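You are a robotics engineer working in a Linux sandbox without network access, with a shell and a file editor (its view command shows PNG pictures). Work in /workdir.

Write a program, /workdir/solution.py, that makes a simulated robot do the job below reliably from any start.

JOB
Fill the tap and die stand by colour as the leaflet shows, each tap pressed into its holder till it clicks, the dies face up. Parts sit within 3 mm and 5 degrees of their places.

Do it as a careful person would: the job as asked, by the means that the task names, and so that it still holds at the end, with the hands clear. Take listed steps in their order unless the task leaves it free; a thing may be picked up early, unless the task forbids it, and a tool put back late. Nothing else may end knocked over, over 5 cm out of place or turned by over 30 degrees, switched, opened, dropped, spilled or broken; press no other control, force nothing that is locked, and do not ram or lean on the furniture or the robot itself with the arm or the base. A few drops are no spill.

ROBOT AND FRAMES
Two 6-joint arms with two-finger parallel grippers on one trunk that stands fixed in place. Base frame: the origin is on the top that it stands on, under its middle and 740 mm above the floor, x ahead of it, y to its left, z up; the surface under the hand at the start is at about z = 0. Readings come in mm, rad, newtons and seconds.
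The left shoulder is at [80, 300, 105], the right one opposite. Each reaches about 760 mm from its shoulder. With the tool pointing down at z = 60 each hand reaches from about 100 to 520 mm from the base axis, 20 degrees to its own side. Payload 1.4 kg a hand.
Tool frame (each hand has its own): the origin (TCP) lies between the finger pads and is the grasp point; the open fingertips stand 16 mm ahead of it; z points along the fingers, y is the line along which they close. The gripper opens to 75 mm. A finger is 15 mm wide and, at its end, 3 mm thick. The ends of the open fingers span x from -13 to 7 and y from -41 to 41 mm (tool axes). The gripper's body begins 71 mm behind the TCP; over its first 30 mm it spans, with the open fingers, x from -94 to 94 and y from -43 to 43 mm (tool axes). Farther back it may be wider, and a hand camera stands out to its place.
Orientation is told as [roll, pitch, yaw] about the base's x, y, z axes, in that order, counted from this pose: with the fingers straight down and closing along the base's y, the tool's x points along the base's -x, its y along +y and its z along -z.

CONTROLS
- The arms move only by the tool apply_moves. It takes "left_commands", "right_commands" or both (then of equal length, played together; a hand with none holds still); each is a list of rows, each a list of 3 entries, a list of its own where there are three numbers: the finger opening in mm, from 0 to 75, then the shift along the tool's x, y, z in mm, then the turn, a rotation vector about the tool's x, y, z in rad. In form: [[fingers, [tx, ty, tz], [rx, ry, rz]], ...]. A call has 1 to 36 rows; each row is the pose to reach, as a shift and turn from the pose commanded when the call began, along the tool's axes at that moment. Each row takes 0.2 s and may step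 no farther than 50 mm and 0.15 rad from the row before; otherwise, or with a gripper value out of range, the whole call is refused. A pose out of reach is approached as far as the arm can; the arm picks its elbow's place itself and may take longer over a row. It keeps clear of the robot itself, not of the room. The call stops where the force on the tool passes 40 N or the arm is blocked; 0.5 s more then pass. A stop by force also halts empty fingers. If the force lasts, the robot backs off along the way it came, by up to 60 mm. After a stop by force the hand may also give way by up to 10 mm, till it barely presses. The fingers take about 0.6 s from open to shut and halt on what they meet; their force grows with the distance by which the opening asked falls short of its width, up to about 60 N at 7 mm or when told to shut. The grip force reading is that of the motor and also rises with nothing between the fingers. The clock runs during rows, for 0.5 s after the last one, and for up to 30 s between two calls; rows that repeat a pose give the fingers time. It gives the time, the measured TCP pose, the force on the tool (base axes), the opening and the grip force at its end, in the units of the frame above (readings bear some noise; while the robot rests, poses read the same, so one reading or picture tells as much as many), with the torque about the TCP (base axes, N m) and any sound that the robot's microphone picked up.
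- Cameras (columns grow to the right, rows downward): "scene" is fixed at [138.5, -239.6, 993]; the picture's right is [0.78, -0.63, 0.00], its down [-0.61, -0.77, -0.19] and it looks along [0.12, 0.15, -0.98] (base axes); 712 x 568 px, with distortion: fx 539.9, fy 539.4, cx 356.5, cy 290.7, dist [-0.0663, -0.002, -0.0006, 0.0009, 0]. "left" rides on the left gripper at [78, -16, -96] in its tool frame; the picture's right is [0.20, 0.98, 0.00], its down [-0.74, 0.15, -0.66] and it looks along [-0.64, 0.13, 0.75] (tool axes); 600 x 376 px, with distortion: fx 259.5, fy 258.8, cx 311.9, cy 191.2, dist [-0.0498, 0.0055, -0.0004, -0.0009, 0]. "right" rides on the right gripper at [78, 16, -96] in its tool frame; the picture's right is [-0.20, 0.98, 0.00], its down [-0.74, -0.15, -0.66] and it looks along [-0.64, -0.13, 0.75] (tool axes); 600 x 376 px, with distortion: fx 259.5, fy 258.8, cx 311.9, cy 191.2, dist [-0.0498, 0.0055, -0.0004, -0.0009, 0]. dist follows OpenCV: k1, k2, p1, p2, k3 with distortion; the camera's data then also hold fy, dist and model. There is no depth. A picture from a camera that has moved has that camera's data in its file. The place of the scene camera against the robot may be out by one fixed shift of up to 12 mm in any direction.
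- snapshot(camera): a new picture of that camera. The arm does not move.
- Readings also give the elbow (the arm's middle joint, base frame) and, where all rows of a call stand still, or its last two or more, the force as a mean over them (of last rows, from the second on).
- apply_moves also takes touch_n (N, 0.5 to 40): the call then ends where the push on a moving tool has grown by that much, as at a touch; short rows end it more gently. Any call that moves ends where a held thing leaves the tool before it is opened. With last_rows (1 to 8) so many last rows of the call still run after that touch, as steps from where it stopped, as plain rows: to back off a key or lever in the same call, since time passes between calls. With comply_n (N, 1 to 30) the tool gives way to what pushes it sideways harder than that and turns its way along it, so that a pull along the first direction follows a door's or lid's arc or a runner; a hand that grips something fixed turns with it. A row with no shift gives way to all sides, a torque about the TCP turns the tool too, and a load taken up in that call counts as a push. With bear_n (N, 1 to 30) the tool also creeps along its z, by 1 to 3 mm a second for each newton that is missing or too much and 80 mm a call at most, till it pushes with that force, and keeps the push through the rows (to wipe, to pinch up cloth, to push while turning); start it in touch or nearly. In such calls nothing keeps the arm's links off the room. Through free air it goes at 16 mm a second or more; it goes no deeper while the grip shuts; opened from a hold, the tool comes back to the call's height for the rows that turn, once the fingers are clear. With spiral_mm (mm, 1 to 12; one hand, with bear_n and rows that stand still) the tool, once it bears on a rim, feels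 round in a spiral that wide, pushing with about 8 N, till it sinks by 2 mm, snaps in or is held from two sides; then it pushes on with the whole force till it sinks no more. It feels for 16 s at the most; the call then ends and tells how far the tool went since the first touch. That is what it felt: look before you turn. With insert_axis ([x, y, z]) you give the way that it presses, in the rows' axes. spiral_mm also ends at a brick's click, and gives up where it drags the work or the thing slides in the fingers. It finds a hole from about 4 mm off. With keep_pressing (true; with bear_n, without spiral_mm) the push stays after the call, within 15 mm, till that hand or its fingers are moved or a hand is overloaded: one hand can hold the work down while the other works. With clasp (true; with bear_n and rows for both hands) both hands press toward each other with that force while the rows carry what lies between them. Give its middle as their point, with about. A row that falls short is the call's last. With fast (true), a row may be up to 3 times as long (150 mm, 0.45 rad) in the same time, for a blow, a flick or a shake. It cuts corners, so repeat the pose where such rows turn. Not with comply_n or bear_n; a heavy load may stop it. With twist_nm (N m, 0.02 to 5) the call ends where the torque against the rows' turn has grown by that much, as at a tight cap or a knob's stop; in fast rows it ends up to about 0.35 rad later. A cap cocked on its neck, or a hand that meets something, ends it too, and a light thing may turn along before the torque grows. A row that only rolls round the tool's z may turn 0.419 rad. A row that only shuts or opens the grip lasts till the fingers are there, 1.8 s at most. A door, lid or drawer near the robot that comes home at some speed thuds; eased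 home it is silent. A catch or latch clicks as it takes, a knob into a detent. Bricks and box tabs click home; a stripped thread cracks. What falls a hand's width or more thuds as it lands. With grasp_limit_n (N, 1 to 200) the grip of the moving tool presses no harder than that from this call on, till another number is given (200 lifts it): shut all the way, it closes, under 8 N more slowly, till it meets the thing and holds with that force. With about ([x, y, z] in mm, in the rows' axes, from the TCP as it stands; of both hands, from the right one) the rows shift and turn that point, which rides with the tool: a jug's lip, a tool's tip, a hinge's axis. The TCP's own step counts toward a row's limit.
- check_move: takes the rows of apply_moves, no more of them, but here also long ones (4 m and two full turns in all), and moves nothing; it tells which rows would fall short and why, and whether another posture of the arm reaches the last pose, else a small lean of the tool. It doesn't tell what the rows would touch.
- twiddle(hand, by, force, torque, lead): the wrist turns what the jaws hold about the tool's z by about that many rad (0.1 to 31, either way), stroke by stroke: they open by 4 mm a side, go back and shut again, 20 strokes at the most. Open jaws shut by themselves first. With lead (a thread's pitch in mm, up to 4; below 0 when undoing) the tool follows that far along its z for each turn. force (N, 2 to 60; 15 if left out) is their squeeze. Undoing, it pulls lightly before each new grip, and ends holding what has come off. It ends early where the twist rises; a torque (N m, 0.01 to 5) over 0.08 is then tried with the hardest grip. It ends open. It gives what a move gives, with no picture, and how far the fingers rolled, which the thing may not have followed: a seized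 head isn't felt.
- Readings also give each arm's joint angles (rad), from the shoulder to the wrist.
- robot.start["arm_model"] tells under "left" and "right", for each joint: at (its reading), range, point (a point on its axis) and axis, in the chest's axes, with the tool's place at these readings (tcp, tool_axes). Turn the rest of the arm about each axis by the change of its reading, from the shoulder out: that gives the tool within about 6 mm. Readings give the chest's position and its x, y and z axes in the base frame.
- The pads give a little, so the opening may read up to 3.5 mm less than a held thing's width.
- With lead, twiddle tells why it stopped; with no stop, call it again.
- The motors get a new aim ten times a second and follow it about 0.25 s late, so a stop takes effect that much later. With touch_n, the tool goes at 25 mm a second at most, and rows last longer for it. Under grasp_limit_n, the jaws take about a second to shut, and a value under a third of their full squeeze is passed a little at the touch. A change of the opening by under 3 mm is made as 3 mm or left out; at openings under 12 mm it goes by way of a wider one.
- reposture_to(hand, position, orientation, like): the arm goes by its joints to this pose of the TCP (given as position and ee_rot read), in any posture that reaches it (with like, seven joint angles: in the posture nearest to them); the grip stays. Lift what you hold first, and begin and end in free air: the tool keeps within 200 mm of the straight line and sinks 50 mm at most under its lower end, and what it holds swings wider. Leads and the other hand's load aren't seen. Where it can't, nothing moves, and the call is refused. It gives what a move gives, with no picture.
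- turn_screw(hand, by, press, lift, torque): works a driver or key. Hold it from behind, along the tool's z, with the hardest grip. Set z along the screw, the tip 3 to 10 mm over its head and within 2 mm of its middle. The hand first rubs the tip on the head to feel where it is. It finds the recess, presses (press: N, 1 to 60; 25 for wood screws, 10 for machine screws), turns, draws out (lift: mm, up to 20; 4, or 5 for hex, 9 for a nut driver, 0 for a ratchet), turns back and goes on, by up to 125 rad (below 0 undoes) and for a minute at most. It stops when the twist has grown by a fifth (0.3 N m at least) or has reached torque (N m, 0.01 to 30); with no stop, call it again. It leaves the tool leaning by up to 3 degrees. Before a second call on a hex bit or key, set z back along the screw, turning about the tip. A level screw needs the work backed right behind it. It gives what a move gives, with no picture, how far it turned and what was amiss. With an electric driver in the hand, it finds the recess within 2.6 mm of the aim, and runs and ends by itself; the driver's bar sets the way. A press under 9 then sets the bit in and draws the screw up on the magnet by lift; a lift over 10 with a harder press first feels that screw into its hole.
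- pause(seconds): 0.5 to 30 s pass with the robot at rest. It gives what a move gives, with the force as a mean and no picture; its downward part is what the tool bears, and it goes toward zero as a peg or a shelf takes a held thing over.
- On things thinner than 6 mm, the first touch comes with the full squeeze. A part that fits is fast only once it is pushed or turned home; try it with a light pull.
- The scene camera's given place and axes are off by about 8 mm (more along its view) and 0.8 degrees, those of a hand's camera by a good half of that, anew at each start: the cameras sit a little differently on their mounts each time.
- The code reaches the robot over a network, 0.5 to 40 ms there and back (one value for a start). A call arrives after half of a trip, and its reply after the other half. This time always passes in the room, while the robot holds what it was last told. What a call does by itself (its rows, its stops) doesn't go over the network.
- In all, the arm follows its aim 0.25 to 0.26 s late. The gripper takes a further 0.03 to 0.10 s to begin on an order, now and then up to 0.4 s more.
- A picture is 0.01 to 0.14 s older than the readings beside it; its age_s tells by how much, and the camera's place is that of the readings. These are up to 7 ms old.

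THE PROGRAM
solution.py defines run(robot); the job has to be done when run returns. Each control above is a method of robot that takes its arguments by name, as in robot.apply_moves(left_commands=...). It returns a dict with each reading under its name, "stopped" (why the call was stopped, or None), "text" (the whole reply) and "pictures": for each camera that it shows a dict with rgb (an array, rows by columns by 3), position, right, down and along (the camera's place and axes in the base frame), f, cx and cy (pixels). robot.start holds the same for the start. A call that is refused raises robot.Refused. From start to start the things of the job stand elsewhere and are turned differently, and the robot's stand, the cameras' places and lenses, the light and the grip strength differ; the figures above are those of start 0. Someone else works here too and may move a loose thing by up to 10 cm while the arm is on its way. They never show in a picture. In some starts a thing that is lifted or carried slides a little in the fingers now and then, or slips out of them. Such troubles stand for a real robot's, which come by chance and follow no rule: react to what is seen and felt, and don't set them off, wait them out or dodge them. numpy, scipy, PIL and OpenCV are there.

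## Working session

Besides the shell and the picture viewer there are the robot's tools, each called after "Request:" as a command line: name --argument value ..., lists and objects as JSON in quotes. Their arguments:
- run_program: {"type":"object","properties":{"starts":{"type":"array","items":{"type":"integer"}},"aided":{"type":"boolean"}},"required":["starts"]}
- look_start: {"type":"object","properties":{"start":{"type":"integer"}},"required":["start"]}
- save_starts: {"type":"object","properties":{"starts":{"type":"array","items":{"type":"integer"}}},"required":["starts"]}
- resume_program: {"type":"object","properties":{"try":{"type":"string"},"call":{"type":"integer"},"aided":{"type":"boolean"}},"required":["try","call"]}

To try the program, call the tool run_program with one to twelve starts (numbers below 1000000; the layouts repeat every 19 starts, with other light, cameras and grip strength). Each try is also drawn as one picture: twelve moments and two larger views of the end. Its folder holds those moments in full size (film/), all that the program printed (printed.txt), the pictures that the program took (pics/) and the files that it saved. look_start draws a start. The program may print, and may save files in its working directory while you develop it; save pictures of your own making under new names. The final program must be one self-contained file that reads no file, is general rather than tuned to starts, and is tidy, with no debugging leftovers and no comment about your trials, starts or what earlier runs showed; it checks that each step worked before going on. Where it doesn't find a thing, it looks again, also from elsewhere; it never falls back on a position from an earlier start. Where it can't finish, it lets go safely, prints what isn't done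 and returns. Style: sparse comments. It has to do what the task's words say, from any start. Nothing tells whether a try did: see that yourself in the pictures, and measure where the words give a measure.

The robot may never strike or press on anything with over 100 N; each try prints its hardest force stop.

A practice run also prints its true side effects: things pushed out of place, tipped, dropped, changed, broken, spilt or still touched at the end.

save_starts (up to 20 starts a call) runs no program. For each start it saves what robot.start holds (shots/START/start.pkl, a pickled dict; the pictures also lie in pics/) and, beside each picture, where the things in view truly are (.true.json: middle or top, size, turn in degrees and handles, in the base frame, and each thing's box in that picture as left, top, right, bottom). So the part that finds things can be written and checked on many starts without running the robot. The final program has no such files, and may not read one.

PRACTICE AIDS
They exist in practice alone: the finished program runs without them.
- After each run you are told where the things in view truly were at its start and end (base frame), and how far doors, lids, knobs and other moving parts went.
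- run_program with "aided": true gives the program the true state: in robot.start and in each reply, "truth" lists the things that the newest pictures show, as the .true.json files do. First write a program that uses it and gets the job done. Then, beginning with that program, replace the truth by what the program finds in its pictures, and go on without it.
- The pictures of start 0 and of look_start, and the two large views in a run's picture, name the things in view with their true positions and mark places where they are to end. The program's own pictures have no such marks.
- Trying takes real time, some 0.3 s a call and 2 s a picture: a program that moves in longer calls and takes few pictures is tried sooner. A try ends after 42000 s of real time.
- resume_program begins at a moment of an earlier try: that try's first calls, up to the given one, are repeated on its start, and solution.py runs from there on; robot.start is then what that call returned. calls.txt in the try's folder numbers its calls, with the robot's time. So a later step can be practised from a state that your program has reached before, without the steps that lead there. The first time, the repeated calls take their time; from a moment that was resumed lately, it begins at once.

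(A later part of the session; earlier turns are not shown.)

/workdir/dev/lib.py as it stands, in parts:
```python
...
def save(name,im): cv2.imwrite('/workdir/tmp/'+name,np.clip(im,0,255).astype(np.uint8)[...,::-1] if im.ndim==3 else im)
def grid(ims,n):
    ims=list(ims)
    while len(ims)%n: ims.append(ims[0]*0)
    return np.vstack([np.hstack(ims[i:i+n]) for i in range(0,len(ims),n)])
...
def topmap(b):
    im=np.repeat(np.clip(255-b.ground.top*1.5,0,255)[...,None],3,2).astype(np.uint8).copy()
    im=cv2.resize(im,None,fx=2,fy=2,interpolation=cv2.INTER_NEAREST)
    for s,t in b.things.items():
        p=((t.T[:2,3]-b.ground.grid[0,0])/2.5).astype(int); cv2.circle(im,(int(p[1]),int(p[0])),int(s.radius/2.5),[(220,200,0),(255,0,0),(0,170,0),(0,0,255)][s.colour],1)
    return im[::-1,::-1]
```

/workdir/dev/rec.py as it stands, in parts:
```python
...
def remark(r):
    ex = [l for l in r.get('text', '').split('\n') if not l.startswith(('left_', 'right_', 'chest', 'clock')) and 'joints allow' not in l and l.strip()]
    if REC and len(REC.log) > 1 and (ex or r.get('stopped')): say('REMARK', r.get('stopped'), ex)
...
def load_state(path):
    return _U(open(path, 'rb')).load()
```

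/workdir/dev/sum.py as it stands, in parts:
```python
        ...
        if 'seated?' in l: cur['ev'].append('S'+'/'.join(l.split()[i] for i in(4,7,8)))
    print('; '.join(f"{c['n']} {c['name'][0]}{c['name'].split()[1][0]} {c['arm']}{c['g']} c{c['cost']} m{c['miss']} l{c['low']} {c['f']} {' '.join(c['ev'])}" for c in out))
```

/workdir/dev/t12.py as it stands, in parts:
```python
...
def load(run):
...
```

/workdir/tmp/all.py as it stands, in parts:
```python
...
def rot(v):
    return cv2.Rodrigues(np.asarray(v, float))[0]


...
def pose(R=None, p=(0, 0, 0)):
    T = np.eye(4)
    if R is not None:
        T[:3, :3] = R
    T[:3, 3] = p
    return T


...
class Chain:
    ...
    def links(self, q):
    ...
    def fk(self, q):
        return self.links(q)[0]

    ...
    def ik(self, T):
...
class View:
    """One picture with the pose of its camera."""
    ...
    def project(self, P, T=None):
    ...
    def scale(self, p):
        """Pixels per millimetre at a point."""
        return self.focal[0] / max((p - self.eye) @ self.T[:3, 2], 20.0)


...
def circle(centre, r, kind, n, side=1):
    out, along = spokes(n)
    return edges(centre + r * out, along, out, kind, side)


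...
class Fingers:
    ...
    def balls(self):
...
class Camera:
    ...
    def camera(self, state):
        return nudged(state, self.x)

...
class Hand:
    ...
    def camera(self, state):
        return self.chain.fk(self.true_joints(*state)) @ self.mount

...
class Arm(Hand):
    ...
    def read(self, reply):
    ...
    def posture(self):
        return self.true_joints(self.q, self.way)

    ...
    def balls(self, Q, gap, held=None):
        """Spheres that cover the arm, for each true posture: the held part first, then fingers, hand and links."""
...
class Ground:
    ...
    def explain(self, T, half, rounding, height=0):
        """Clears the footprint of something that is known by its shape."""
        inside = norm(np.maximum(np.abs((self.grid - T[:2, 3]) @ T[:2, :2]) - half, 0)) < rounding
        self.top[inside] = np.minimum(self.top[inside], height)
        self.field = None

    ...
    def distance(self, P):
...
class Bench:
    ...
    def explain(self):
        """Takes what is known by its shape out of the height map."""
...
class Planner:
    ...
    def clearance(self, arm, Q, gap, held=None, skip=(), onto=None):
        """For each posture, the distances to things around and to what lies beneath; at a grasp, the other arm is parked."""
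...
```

```bash
cd /workdir; for s in 245 239 234; do echo == $s; head -20 runs/017_start$s/notes.txt | cut -c1-200; tail -4 runs/017_start$s/calls.txt | cut -c1-200; ls runs/017_start$s | head -50 | tr '\n' ' '; done; python3 dev/sum.py 017 | tail -2
```

```text
== 245
  46 red die right (yaw 30 tilt 10) 4.5 [ 338.2 -164.8   22. ]
  46 SNAG no clear way
  46   TRUE red banded die [346.0, 85.0, 7.0] tilt 0 [0.0, 14.0]
  46 red die right (yaw 30 tilt 10) 4.5 [ 338.2 -164.8   22. ]
  46 SNAG no clear way
  46   TRUE red banded die [346.0, 85.0, 7.0] tilt 0 [0.0, 14.0]
  46 red die right (yaw 30 tilt 10) 4.5 [ 338.2 -164.8   22. ]
  46 SNAG no clear way
  46   TRUE red banded die [346.0, 85.0, 7.0] tilt 0 [0.0, 14.0]
  46 red die right (yaw 30 tilt 10) 4.5 [ 338.2 -164.8   22. ]
  46 SNAG no clear way
  46   TRUE red banded die [346.0, 85.0, 7.0] tilt 0 [0.0, 14.0]
  46 red die right (yaw 30 tilt 10) 4.5 [ 338.2 -164.8   22. ]
  46 SNAG no clear way
  46   TRUE red banded die [346.0, 85.0, 7.0] tilt 0 [0.0, 14.0]
  46 red die right (yaw 30 tilt 10) 4.5 [ 338.2 -164.8   22. ]
  46 SNAG no clear way
  46   TRUE red banded die [346.0, 85.0, 7.0] tilt 0 [0.0, 14.0]
  46 red die right (yaw 30 tilt 10) 4.5 [ 338.2 -164.8   22. ]
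  46 SNAG no clear way
44 59.8 s snapshot
45 63.0 s apply_moves
46 63.0 s snapshot
47 95.5 s apply_moves
calls.txt film film.png log.pkl notes.txt pics printed.txt shown.pkl solution.py state_46.pkl state_47.pkl == 239
   1 REMARK None ['head pan, tilt: [-0.349, 1.009]']
   3 REMARK None ['head pan, tilt: [-0.349, 1.009]']
   5 REMARK None ['head pan, tilt: [-0.349, 1.009]']
   8 REMARK None ['head pan, tilt: [-0.349, 1.009]']
  10 REMARK None ['head pan, tilt: [-0.349, 1.009]']
  12 REMARK None ['head pan, tilt: [-0.349, 1.009]']
  15 REMARK None ['head pan, tilt: [-0.349, 1.009]']
  17 REMARK None ['head pan, tilt: [-0.349, 1.009]']
  19 REMARK None ['head pan, tilt: [-0.349, 1.009]']
  22 REMARK None ['head pan, tilt: [-0.349, 1.009]']
  24 REMARK None ['head pan, tilt: [-0.349, 1.009]']
  26 REMARK None ['head pan, tilt: [-0.349, 1.009]']
  28 REMARK None ['head pan, tilt: [-0.349, 1.009]']
  31 REMARK None ['head pan, tilt: [-0.349, 1.009]']
  33 REMARK None ['head pan, tilt: [-0.349, 1.009]']
  35 REMARK None ['head pan, tilt: [-0.349, 1.009]']
  38 REMARK None ['head pan, tilt: [-0.349, 1.009]']
  40 REMARK None ['head pan, tilt: [-0.349, 1.009]']
  42 REMARK None ['head pan, tilt: [-0.349, 1.009]']
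  45 REMARK None ['head pan, tilt: [-0.349, 1.009]']
44 62.0 s snapshot
45 65.2 s apply_moves
46 65.3 s snapshot
47 97.8 s apply_moves
calls.txt film film.png log.pkl notes.txt pics printed.txt shown.pkl solution.py state_46.pkl state_47.pkl == 234
  46 red die right (yaw -11 tilt 0) 4.5 [ 346.3 -369.4   22. ]
  46 SNAG no clear way
  46   TRUE red banded die [320.0, -103.0, 7.0] tilt 0 [0.0, 14.0]
  46 red die right (yaw -11 tilt 0) 4.5 [ 346.3 -369.4   22. ]
  46 SNAG no clear way
  46   TRUE red banded die [320.0, -103.0, 7.0] tilt 0 [0.0, 14.0]
  46 red die right (yaw -11 tilt 0) 4.5 [ 346.3 -369.4   22. ]
  46 SNAG no clear way
  46   TRUE red banded die [320.0, -103.0, 7.0] tilt 0 [0.0, 14.0]
  46 red die right (yaw -11 tilt 0) 4.5 [ 346.3 -369.4   22. ]
  46 SNAG no clear way
  46   TRUE red banded die [320.0, -103.0, 7.0] tilt 0 [0.0, 14.0]
  46 red die right (yaw -11 tilt 0) 4.5 [ 346.3 -369.4   22. ]
  46 SNAG no clear way
  46   TRUE red banded die [320.0, -103.0, 7.0] tilt 0 [0.0, 14.0]
  46 red die right (yaw -11 tilt 0) 4.5 [ 346.3 -369.4   22. ]
  46 SNAG no clear way
  46   TRUE red banded die [320.0, -103.0, 7.0] tilt 0 [0.0, 14.0]
  46 red die right (yaw -11 tilt 0) 4.5 [ 346.3 -369.4   22. ]
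  46 SNAG no clear way
44 60.3 s snapshot
45 63.6 s apply_moves
46 63.6 s snapshot
47 96.1 s apply_moves
calls.txt film film.png log.pkl notes.txt pics printed.txt shown.pkl solution.py state_46.pkl == 017_start245 Not done: yellow die, red die, green die, blue die, yellow holder, red holder, green holder, blue holder, yellow tap, red tap, green tap, blue tap | real time 639
46 rd r30/10 c4.5 m0 l0  46 SNAG no clear way; 46 rd r30/10 c4.5 m0 l0  46 SNAG no clear way; 46 rd r30/10 c4.5 m0 l0  46 SNAG no clear way; 46 rd r30/10 c4.5 m0 l0  46 SNAG no clear way; 46 rd r30/10 c4.5 m0 l0  46 SNAG no clear way; 46 rd r30/10 c4.5 m0 l0  46 SNAG no clear way; 46 rd r30/10 c4.5 m0 l0  46 SNAG no clear way; 46 rd r30/10 c4.5 m0 l0  46 SNAG no clear way; 46 rd r30/10 c4.5 m0 l0  46 SNAG no clear way; 46 gd r35/27 c8.1 m0 l0  46 SNAG no clear way; 46 gd r35/27 c8.1 m0 l0  46 SNAG no clear way; 46 gd r35/27 c8.1 m0 l0  46 SNAG no clear way; 46 gd r35/27 c8.1 m0 l0  46 SNAG no clear way; 46 gd r35/27 c8.1 m0 l0  46 SNAG no clear way; 46 gd r35/27 c8.1 m0 l0  46 SNAG no clear way; 46 gd r35/27 c8.1 m0 l0  46 SNAG no clear way; 46 gd r35/27 c8.1 m0 l0  46 SNAG no clear way; 46 gd r35/27 c8.1 m0 l0  46 SNAG no clear way; 46 bd r116/20 c4.6 m0 l0  46 SNAG no clear way; 46 bd r116/20 c4.6 m0 l0  46 SNAG no clear way; 46 bd r116/20 c4.6 m0 l0  46 SNAG no clear way; 46 bd r116/20 c4.6 m0 l0  46 SNAG no clear way; 46 bd r116/20 c4.6 m0 l0  46 SNAG no clear way; 46 bd r116/20 c4.6 m0 l0  46 SNAG no clear way; 46 bd r116/20 c4.6 m0 l0  46 SNAG no clear way; 46 bd r116/20 c4.6 m0 l0  46 SNAG no clear way; 46 bd r116/20 c4.6 m0 l0  46 SNAG no clear way; 46 yd l-42/48 c40.3 m0 l0  47 SNAG no clear way; 47 yd l-46/48 c73.0 m0 l0  47 SNAG no clear way; 47 yd l-42/48 c107.7 m0 l0  47 SNAG no clear way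; 47 yd l-38/48 c137.5 m0 l0  47 SNAG no clear way; 47 yd l-46/48 c159.1 m0 l0  47 SNAG no clear way; 47 yd l-38/48 c196.2 m0 l0  47 SNAG no clear way; 47 yd l-46/48 c217.8 m0 l0  47 SNAG no clear way; 47 yd l-38/48 c254.9 m0 l0  47 SNAG no clear way; 47 yd l-46/48 c276.5 m0 l0  47 SNAG no clear way; 47 rd r30/10 c4.5 m0 l0  47 SNAG no clear way; 47 rd r30/10 c4.5 m0 l0  47 SNAG no clear way; 47 rd r30/10 c4.5 m0 l0  47 SNAG no clear way; 47 rd r30/10 c4.5 m0 l0  47 SNAG no clear way; 47 rd r30/10 c4.5 m0 l0  47 SNAG no clear way; 47 rd r30/10 c4.5 m0 l0  47 SNAG no clear way; 47 rd r30/10 c4.5 m0 l0  47 SNAG no clear way; 47 rd r30/10 c4.5 m0 l0  47 SNAG no clear way; 47 rd r30/10 c4.5 m0 l0  47 SNAG no clear way; 47 gd r35/27 c8.1 m0 l0  47 SNAG no clear way; 47 gd r35/27 c8.1 m0 l0  47 SNAG no clear way; 47 gd r35/27 c8.1 m0 l0  47 SNAG no clear way; 47 gd r35/27 c8.1 m0 l0  47 SNAG no clear way; 47 gd r35/27 c8.1 m0 l0  47 SNAG no clear way; 47 gd r35/27 c8.1 m0 l0  47 SNAG no clear way; 47 gd r35/27 c8.1 m0 l0  47 SNAG no clear way; 47 gd r35/27 c8.1 m0 l0  47 SNAG no clear way; 47 gd r35/27 c8.1 m0 l0  47 SNAG no clear way; 47 bd r116/20 c4.6 m0 l0  47 SNAG no clear way; 47 bd r116/20 c4.6 m0 l0  47 SNAG no clear way; 47 bd r116/20 c4.6 m0 l0  47 SNAG no clear way; 47 bd r116/20 c4.6 m0 l0  47 SNAG no clear way; 47 bd r116/20 c4.6 m0 l0  47 SNAG no clear way; 47 bd r116/20 c4.6 m0 l0  47 SNAG no clear way; 47 bd r116/20 c4.6 m0 l0  47 SNAG no clear way; 47 bd r116/20 c4.6 m0 l0  47 SNAG no clear way; 47 bd r116/20 c4.6 m0 l0  47 SNAG no clear way; 47 yh r0/10 c3.0 m0 l0  47 SNAG no clear way; 47 yh r0/10 c3.0 m0 l0  47 SNAG no clear way; 47 yh r0/10 c3.0 m0 l0  47 SNAG no clear way; 47 yh r0/10 c3.0 m0 l0  47 SNAG no clear way; 47 yh r0/10 c3.0 m0 l0  47 SNAG no clear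 way; 47 yh r0/10 c3.0 m0 l0  47 SNAG no clear way; 47 yh r0/10 c3.0 m0 l0  47 SNAG no clear way; 47 yh r0/10 c3.0 m0 l0  47 SNAG no clear way; 47 yh r0/10 c3.0 m0 l0  47 SNAG no clear way; 47 rh r-5/10 c1.9 m0 l0  47 SNAG no clear way; 47 rh r-5/10 c1.9 m0 l0  47 SNAG no clear way; 47 rh r-5/10 c1.9 m0 l0  47 SNAG no clear way; 47 rh r-5/10 c1.9 m0 l0  47 SNAG no clear way; 47 rh r-5/10 c1.9 m0 l0  47 SNAG no clear way; 47 rh r-5/10 c1.9 m0 l0  47 SNAG no clear way; 47 rh r-5/10 c1.9 m0 l0  47 SNAG no clear way; 47 rh r-5/10 c1.9 m0 l0  47 SNAG no clear way; 47 rh r-5/10 c1.9 m0 l0  47 SNAG no clear way; 47 gh r-15/0 c2.1 m0 l0  47 SNAG no clear way; 47 gh r-15/0 c2.1 m0 l0  47 SNAG no clear way; 47 gh r-15/0 c2.1 m0 l0  47 SNAG no clear way; 47 gh r-15/0 c2.1 m0 l0  47 SNAG no clear way; 47 gh r-15/0 c2.1 m0 l0  47 SNAG no clear way; 47 gh r-15/0 c2.1 m0 l0  47 SNAG no clear way; 47 gh r-15/0 c2.1 m0 l0  47 SNAG no clear way; 47 gh r-15/0 c2.1 m0 l0  47 SNAG no clear way; 47 gh r-15/0 c2.1 m0 l0  47 SNAG no clear way; 47 bh r-66/36 c8.5 m0 l0  47 SNAG no clear way; 47 bh r-66/36 c8.5 m0 l0  47 SNAG no clear way; 47 bh r-66/36 c8.5 m0 l0  47 SNAG no clear way; 47 bh r-66/36 c8.5 m0 l0  47 SNAG no clear way; 47 bh r-66/36 c8.5 m0 l0  47 SNAG no clear way; 47 bh r-66/36 c8.5 m0 l0  47 SNAG no clear way; 47 bh r-66/36 c8.5 m0 l0  47 SNAG no clear way; 47 bh r-66/36 c8.5 m0 l0  47 SNAG no clear way; 47 bh r-66/36 c8.5 m0 l0  47 SNAG no clear way; 47 yh r0/10 c3.0 m0 l0  47 SNAG no clear way; 47 yh r0/10 c3.0 m0 l0  47 SNAG no clear way; 47 yh r0/10 c3.0 m0 l0  47 SNAG no clear way; 47 yh r0/10 c3.0 m0 l0  47 SNAG no clear way; 47 yh r0/10 c3.0 m0 l0  47 SNAG no clear way; 47 yh r0/10 c3.0 m0 l0  47 SNAG no clear way; 47 yh r0/10 c3.0 m0 l0  47 SNAG no clear way; 47 yh r0/10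 c3.0 m0 l0  47 SNAG no clear way; 47 yh r0/10 c3.0 m0 l0  47 SNAG no clear way; 47 rh r-5/10 c1.9 m0 l0  47 SNAG no clear way; 47 rh r-5/10 c1.9 m0 l0  47 SNAG no clear way; 47 rh r-5/10 c1.9 m0 l0  47 SNAG no clear way; 47 rh r-5/10 c1.9 m0 l0  47 SNAG no clear way; 47 rh r-5/10 c1.9 m0 l0  47 SNAG no clear way; 47 rh r-5/10 c1.9 m0 l0  47 SNAG no clear way; 47 rh r-5/10 c1.9 m0 l0  47 SNAG no clear way; 47 rh r-5/10 c1.9 m0 l0  47 SNAG no clear way; 47 rh r-5/10 c1.9 m0 l0  47 SNAG no clear way; 47 gh r-15/0 c2.1 m0 l0  47 SNAG no clear way; 47 gh r-15/0 c2.1 m0 l0  47 SNAG no clear way; 47 gh r-15/0 c2.1 m0 l0  47 SNAG no clear way; 47 gh r-15/0 c2.1 m0 l0  47 SNAG no clear way; 47 gh r-15/0 c2.1 m0 l0  47 SNAG no clear way; 47 gh r-15/0 c2.1 m0 l0  47 SNAG no clear way; 47 gh r-15/0 c2.1 m0 l0  47 SNAG no clear way; 47 gh r-15/0 c2.1 m0 l0  47 SNAG no clear way; 47 gh r-15/0 c2.1 m0 l0  47 SNAG no clear way; 47 bh r-66/36 c8.5 m0 l0  47 SNAG no clear way; 47 bh r-66/36 c8.5 m0 l0  47 SNAG no clear way; 47 bh r-66/36 c8.5 m0 l0  47 SNAG no clear way; 47 bh r-66/36 c8.5 m0 l0  47 SNAG no clear way; 47 bh r-66/36 c8.5 m0 l0  47 SNAG no clear way; 47 bh r-66/36 c8.5 m0 l0  47 SNAG no clear way; 47 bh r-66/36 c8.5 m0 l0  47 SNAG no clear way; 47 bh r-66/36 c8.5 m0 l0  47 SNAG no clear way; 47 bh r-66/36 c8.5 m0 l0  47 SNAG no clear way
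```

```bash
cd /workdir; export OMP_NUM_THREADS=1 OPENBLAS_NUM_THREADS=1; sed -i 's/for c in out))$/for c in out)[:1500])/' dev/sum.py; sed -i "s/'chest', 'clock'))/'chest', 'clock', 'head'))/" dev/rec.py; cat > dev/t38.py <<'E'
exec(open('/workdir/dev/lib.py').read())
ims=[]
for n in (245,239,234,230):
    job=load_state(f'/workdir/runs/017_start{n}/state_46.pkl'); b=job.bench; p=job.planner; b.explain()
    for arm in b.arms:
        for q in (arm.posture, arm.chain.ik(arm.parking)):
            C,r=arm.balls(q[None],75); g=b.ground.distance(C)-r; i=g[0].argmin()
            print(n,arm.side,'near/below',np.array(p.clearance(arm,q[None],75)).ravel(),'ground',g.min().round(),C[0,i].round(),r[i])
    ims.append(topmap(b))
save('a.png',grid(ims,2))
E
python3 dev/t38.py; python3 dev/sum.py 017 | grep -A1 start230
```

```text
245 right near/below [  6.67 144.13] ground 7.0 [ 233. -473.  258.] 13.0
245 right near/below [ 69.49 138.27] ground 109.0 [ 290. -371.  254.] 13.0
245 left near/below [ 20.28 140.35] ground 20.0 [275. 410. 255.] 13.0
245 left near/below [-28.59 138.27] ground -29.0 [302. 321. 363.] 40.0
239 right near/below [  7.37 144.5 ] ground 7.0 [ 237. -472.  260.] 13.0
239 right near/below [ 69.6  138.27] ground 109.0 [ 290. -371.  254.] 13.0
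239 left near/below [ 23.12 140.84] ground 23.0 [282. 416. 256.] 13.0
239 left near/below [-28.94 138.27] ground -29.0 [302. 321. 363.] 40.0
234 right near/below [ 38.42 145.55] ground 38.0 [  22. -275.  360.] 40.0
234 right near/below [ 35.78 138.27] ground 36.0 [   9. -296.  359.] 40.0
234 left near/below [-32.09 146.56] ground -32.0 [249. 460. 376.] 40.0
234 left near/below [-15.5  138.27] ground -16.0 [290. 371. 254.] 13.0
230 right near/below [  7.5  143.86] ground 7.0 [ 236. -472.  260.] 13.0
230 right near/below [ 69.53 138.27] ground 109.0 [ 290. -371.  254.] 13.0
230 left near/below [ 33.07 145.78] ground 33.0 [285. 419. 265.] 13.0
230 left near/below [-19.91 138.27] ground -20.0 [305. 346. 278.] 22.0
== 017_start230 All dies, holders and taps are in place. | real time 832
46 yd l-28/20 c5.8 m0 l0  47 REMARK None ['the right forearm leant on something, up to 10 N'] 47 SNAG no clear way; 47 yd l-76/20 c7.0 m0 l0  47 SNAG no clear way; 47 yd l7/20 c8.2 m0 l0  47 SNAG no clear way; 47 yd l-108/20 c11.4 m0 l0  47 SNAG no clear way; 47 yd l79/-10 c11.8 m0 l0  47 SNAG no clear way; 47 rd r60/10 c3.6 m2 l1  S0.97/0.1/0.6; 74 gd l-46/32 c9.5 m0 l0  ; 92 gd r53/0 c2.8 m2 l1  S1.0/0.6/0.5; 115 bd r-26/0 c4.9 m3 l1  S0.95/0.4/0.5; 140 yd l-12/40 c17.1 m0 l0  ; 158 yd r68/0 c3.6 m2 l1  S0.94/0.3/1.0; 180 yh r4/10 c2.9 m3 l1  S0.71/1.7/0.7; 214 rh r-13/10 c3.1 m2 l1  S0.87/0.6/0.2; 237 gh r-15/0 c2.3 m3 l1  S0.76/0.9/0.2; 262 bh r28/0 c8.3 m3 l1  S0.94/1.2/0.8; 290 yt r24/20 c4.2 m3 l1 14.4c S0.91/0.9/0.5; 336 rt r24/20 c3.0 m4 l1 18.8c S0.84/0.7/0.4; 377 gt r31/32 c9.0 m2 l1 18.8c S0.83/0.5/0.3; 409 bt r41/20 c2.8 m3 l1 23.2c S0.8/0.6/0.5 S0.9/1.0/0.1 S0.91/0.2/0.7 S0.98/1.2/0.6 S0.9/0.8/0.3 S1.0/0.4/0.7 S0.82/0.6/0.5 S1.0/0.3/0.3 S0.8/1.6/0.5 S0.83/1.3/0.6 S0.96/0.6/0.3 S0.98/0.6/0.2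 S0.86/0.8/0.3<string>:49: DeprecationWarning: Pickle, copy, and deepcopy support will be removed from itertools in Python 3.14.
```

View /workdir/tmp/a.png

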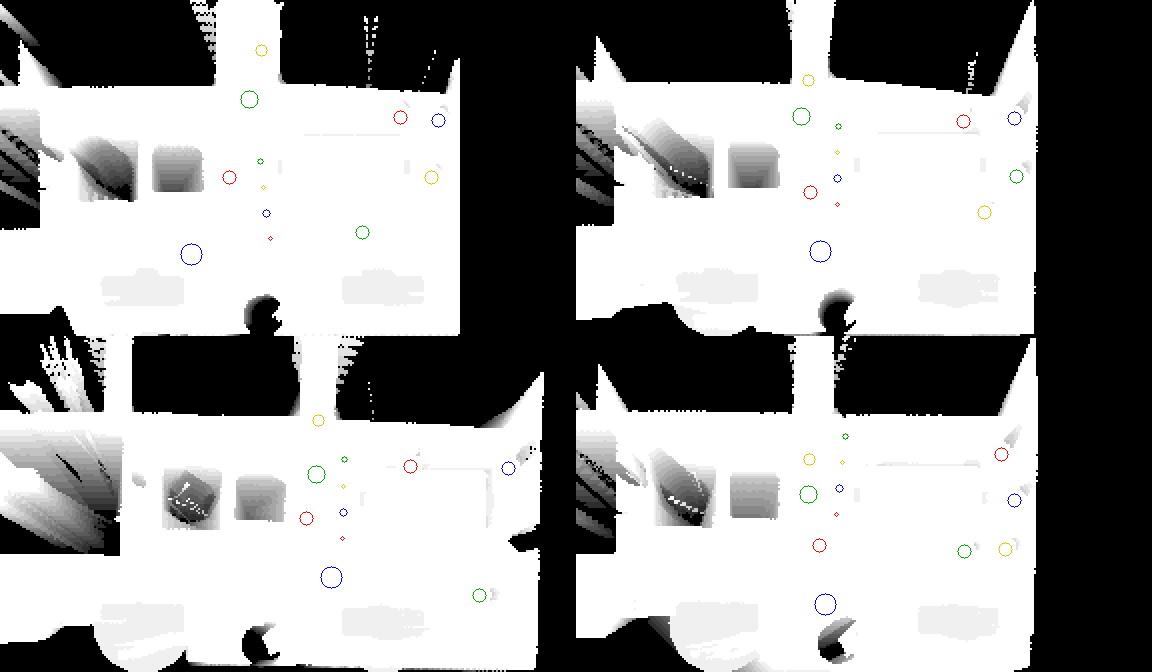

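```bash
cd /workdir; export OMP_NUM_THREADS=1 OPENBLAS_NUM_THREADS=1; cat > dev/t39.py <<'E'
exec(open('/workdir/dev/lib.py').read())
log=pickle.load(open('/workdir/runs/017_start230/log.pkl','rb'))
job=load_state(f'/workdir/runs/017_start230/state_46.pkl'); arm=job.bench.arms[0]
for i in (42,45,47):
    n,k,r=log[i]; print(i,list(k),len(list(k.values())[0]),r['right_position'],r['right_joint angles'],r['right_elbow'],r['right_force'])
T=arm.motors.fk(arm.aim)
for row in log[47][1]['right_commands'][::2]:
    G=T@pose(rot(row[2]),row[1]); q=arm.motors.ik(G); P=arm.motors.links(q)[1]; print(G[:3,3].round(),q,'elbow',P[2].round(),'wrist',P[3].round())
ims=[np.asarray(log[44][2]['pictures']['scene']['rgb']),cv2.resize(np.asarray(log[46][2]['pictures']['right']['rgb'])[::-1,::-1],(906,568))]
l2=pickle.load(open('/workdir/runs/017_start239/log.pkl','rb'))
ims2=[cv2.resize(np.asarray(l2[44][2]['pictures']['scene']['rgb']),(712,568)),cv2.resize(np.asarray(l2[46][2]['pictures']['right']['rgb'])[::-1,::-1],(906,568))]
print({k:v for k,v in l2[44][2]['pictures']['scene'].items() if k!='rgb'})
save('a.png',np.vstack([np.hstack(ims),np.hstack(ims2)]))
E
python3 -W ignore dev/t39.py
```

```text
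42 ['right_commands'] 12 [255.6, -249.0, 189.8] [0.251, -0.222, 0.0, 1.745, 1.445, 1.564, -0.009] [23.0, -309.2, 363.0] [1.8, 1.6, 1.5]
45 ['right_commands'] 13 [229.2, -397.4, 192.7] [-0.604, -0.25, 0.0, 1.758, 1.456, 1.47, -0.021] [23.1, -274.0, 361.0] [9.2, 14.9, 3.1]
47 ['right_commands'] 10 [244.8, -323.7, 182.6] [-0.096, -0.23, 0.0, 1.784, 1.478, 1.609, 0.014] [20.0, -296.0, 362.0] [-0.3, -0.7, 1.2]
[ 221. -403.  187.] [-0.59 -0.24  1.77  1.46  1.55  0.02] elbow [  24. -276.  361.] wrist [ 225. -410.  431.]
[ 233. -370.  184.] [-0.43 -0.24  1.78  1.48  1.53  0.01] elbow [  22. -283.  362.] wrist [ 244. -383.  428.]
[ 238. -349.  182.] [-0.27 -0.23  1.79  1.48  1.57  0.02] elbow [  21. -289.  362.] wrist [ 256. -355.  425.]
[ 240. -331.  180.] [-0.15 -0.23  1.8   1.49  1.6   0.02] elbow [  21. -294.  362.] wrist [ 263. -330.  423.]
[ 240. -319.  178.] [-0.06 -0.23  1.8   1.49  1.63  0.03] elbow [  21. -298.  362.] wrist [ 266. -312.  421.]
{'position': array([-83.9, -27.7, 612.1]), 'right': array([-0.34, -0.94,  0.  ]), 'down': array([-0.8 ,  0.29, -0.53]), 'along': array([ 0.5 , -0.18, -0.85]), 'f': 396.7, 'cx': 356.5, 'cy': 290.7, 'fy': 396.3, 'dist': array([-0.07, -0.  , -0.  ,  0.  ,  0.  ]), 'model': 'radial', 'age_s': 0.049}
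```

View /workdir/tmp/a.png

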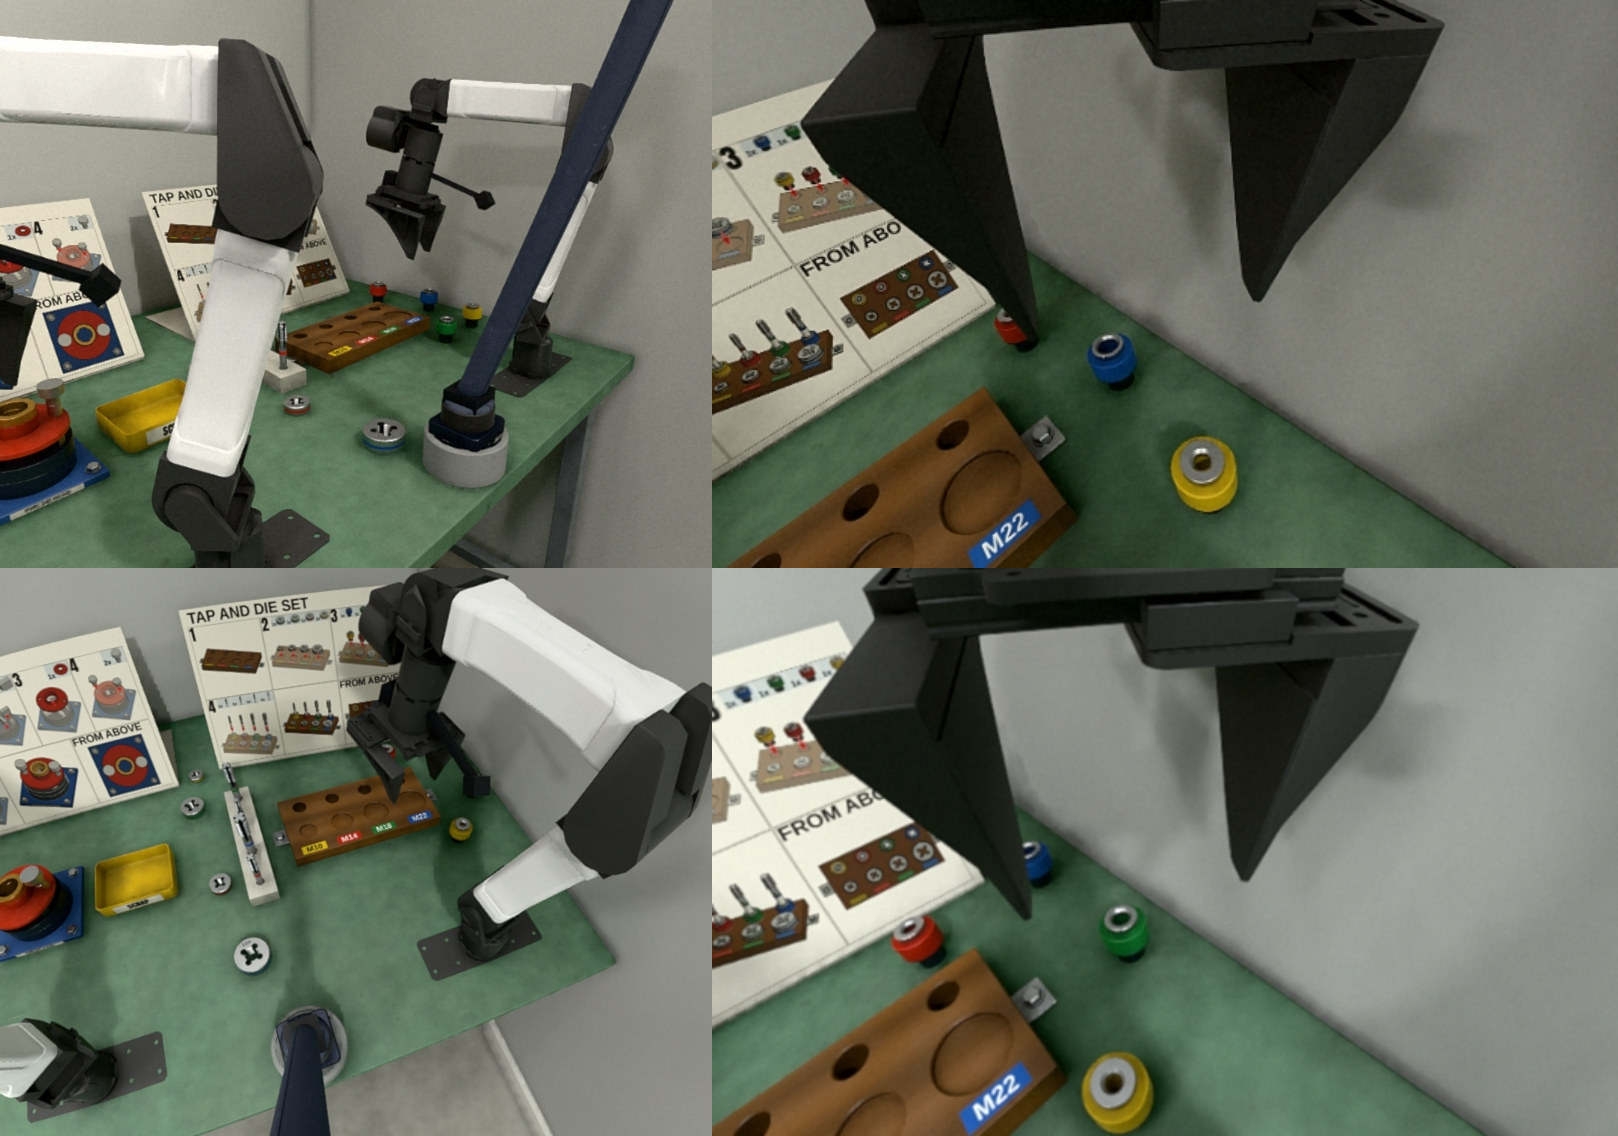

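```bash
cd /workdir; export OMP_NUM_THREADS=1 OPENBLAS_NUM_THREADS=1; cat > dev/t40.py <<'E'
exec(open('/workdir/dev/lib.py').read())
ims=[]
for n,call in ((230,44),(239,44),(230,37),(239,30)):
    log=pickle.load(open(f'/workdir/runs/017_start{n}/log.pkl','rb'))
    job=load_state(f'/workdir/runs/017_start{n}/state_46.pkl'); b=job.bench; arm=b.arms[0]
    v=View(log[call][2]['pictures']['scene']); v.T=b.scene.camera(v.T)
    arm.read(log[call-2][2]); C,r=arm.balls(arm.posture[None],75)
    im=cv2.resize(v.rgb*1.5,None,fx=2,fy=2).clip(0,255).astype(np.uint8)
    for p,x in zip(C[0,-21:],r[-21:]): cv2.circle(im,(v.project(p)*2).round().astype(int).tolist(),int(2*x*v.scale(p)),(255,0,255),1)
    c=(v.project(C[0,-8])*2).astype(int); x,y=np.clip(c-(230,260),0,(1424-480,1136-520)); ims.append(im[y:y+520,x:x+480])
print(arm.chain.point,arm.chain.wrist,arm.chain.tool[:3,3])
save('a.png',grid(ims,4))
E
python3 -W ignore dev/t40.py
```

```text
[[  60.   -299.9    64.2 ]
 [  80.   -299.9   105.1 ]
 [  80.   -299.9   369.16]
 [  20.   -299.9   614.13]
 [ -19.53 -299.9   688.19]
 [  20.   -299.9   723.45]] [  20.   -299.9   688.19] [  63.98 -299.9   854.44]
```

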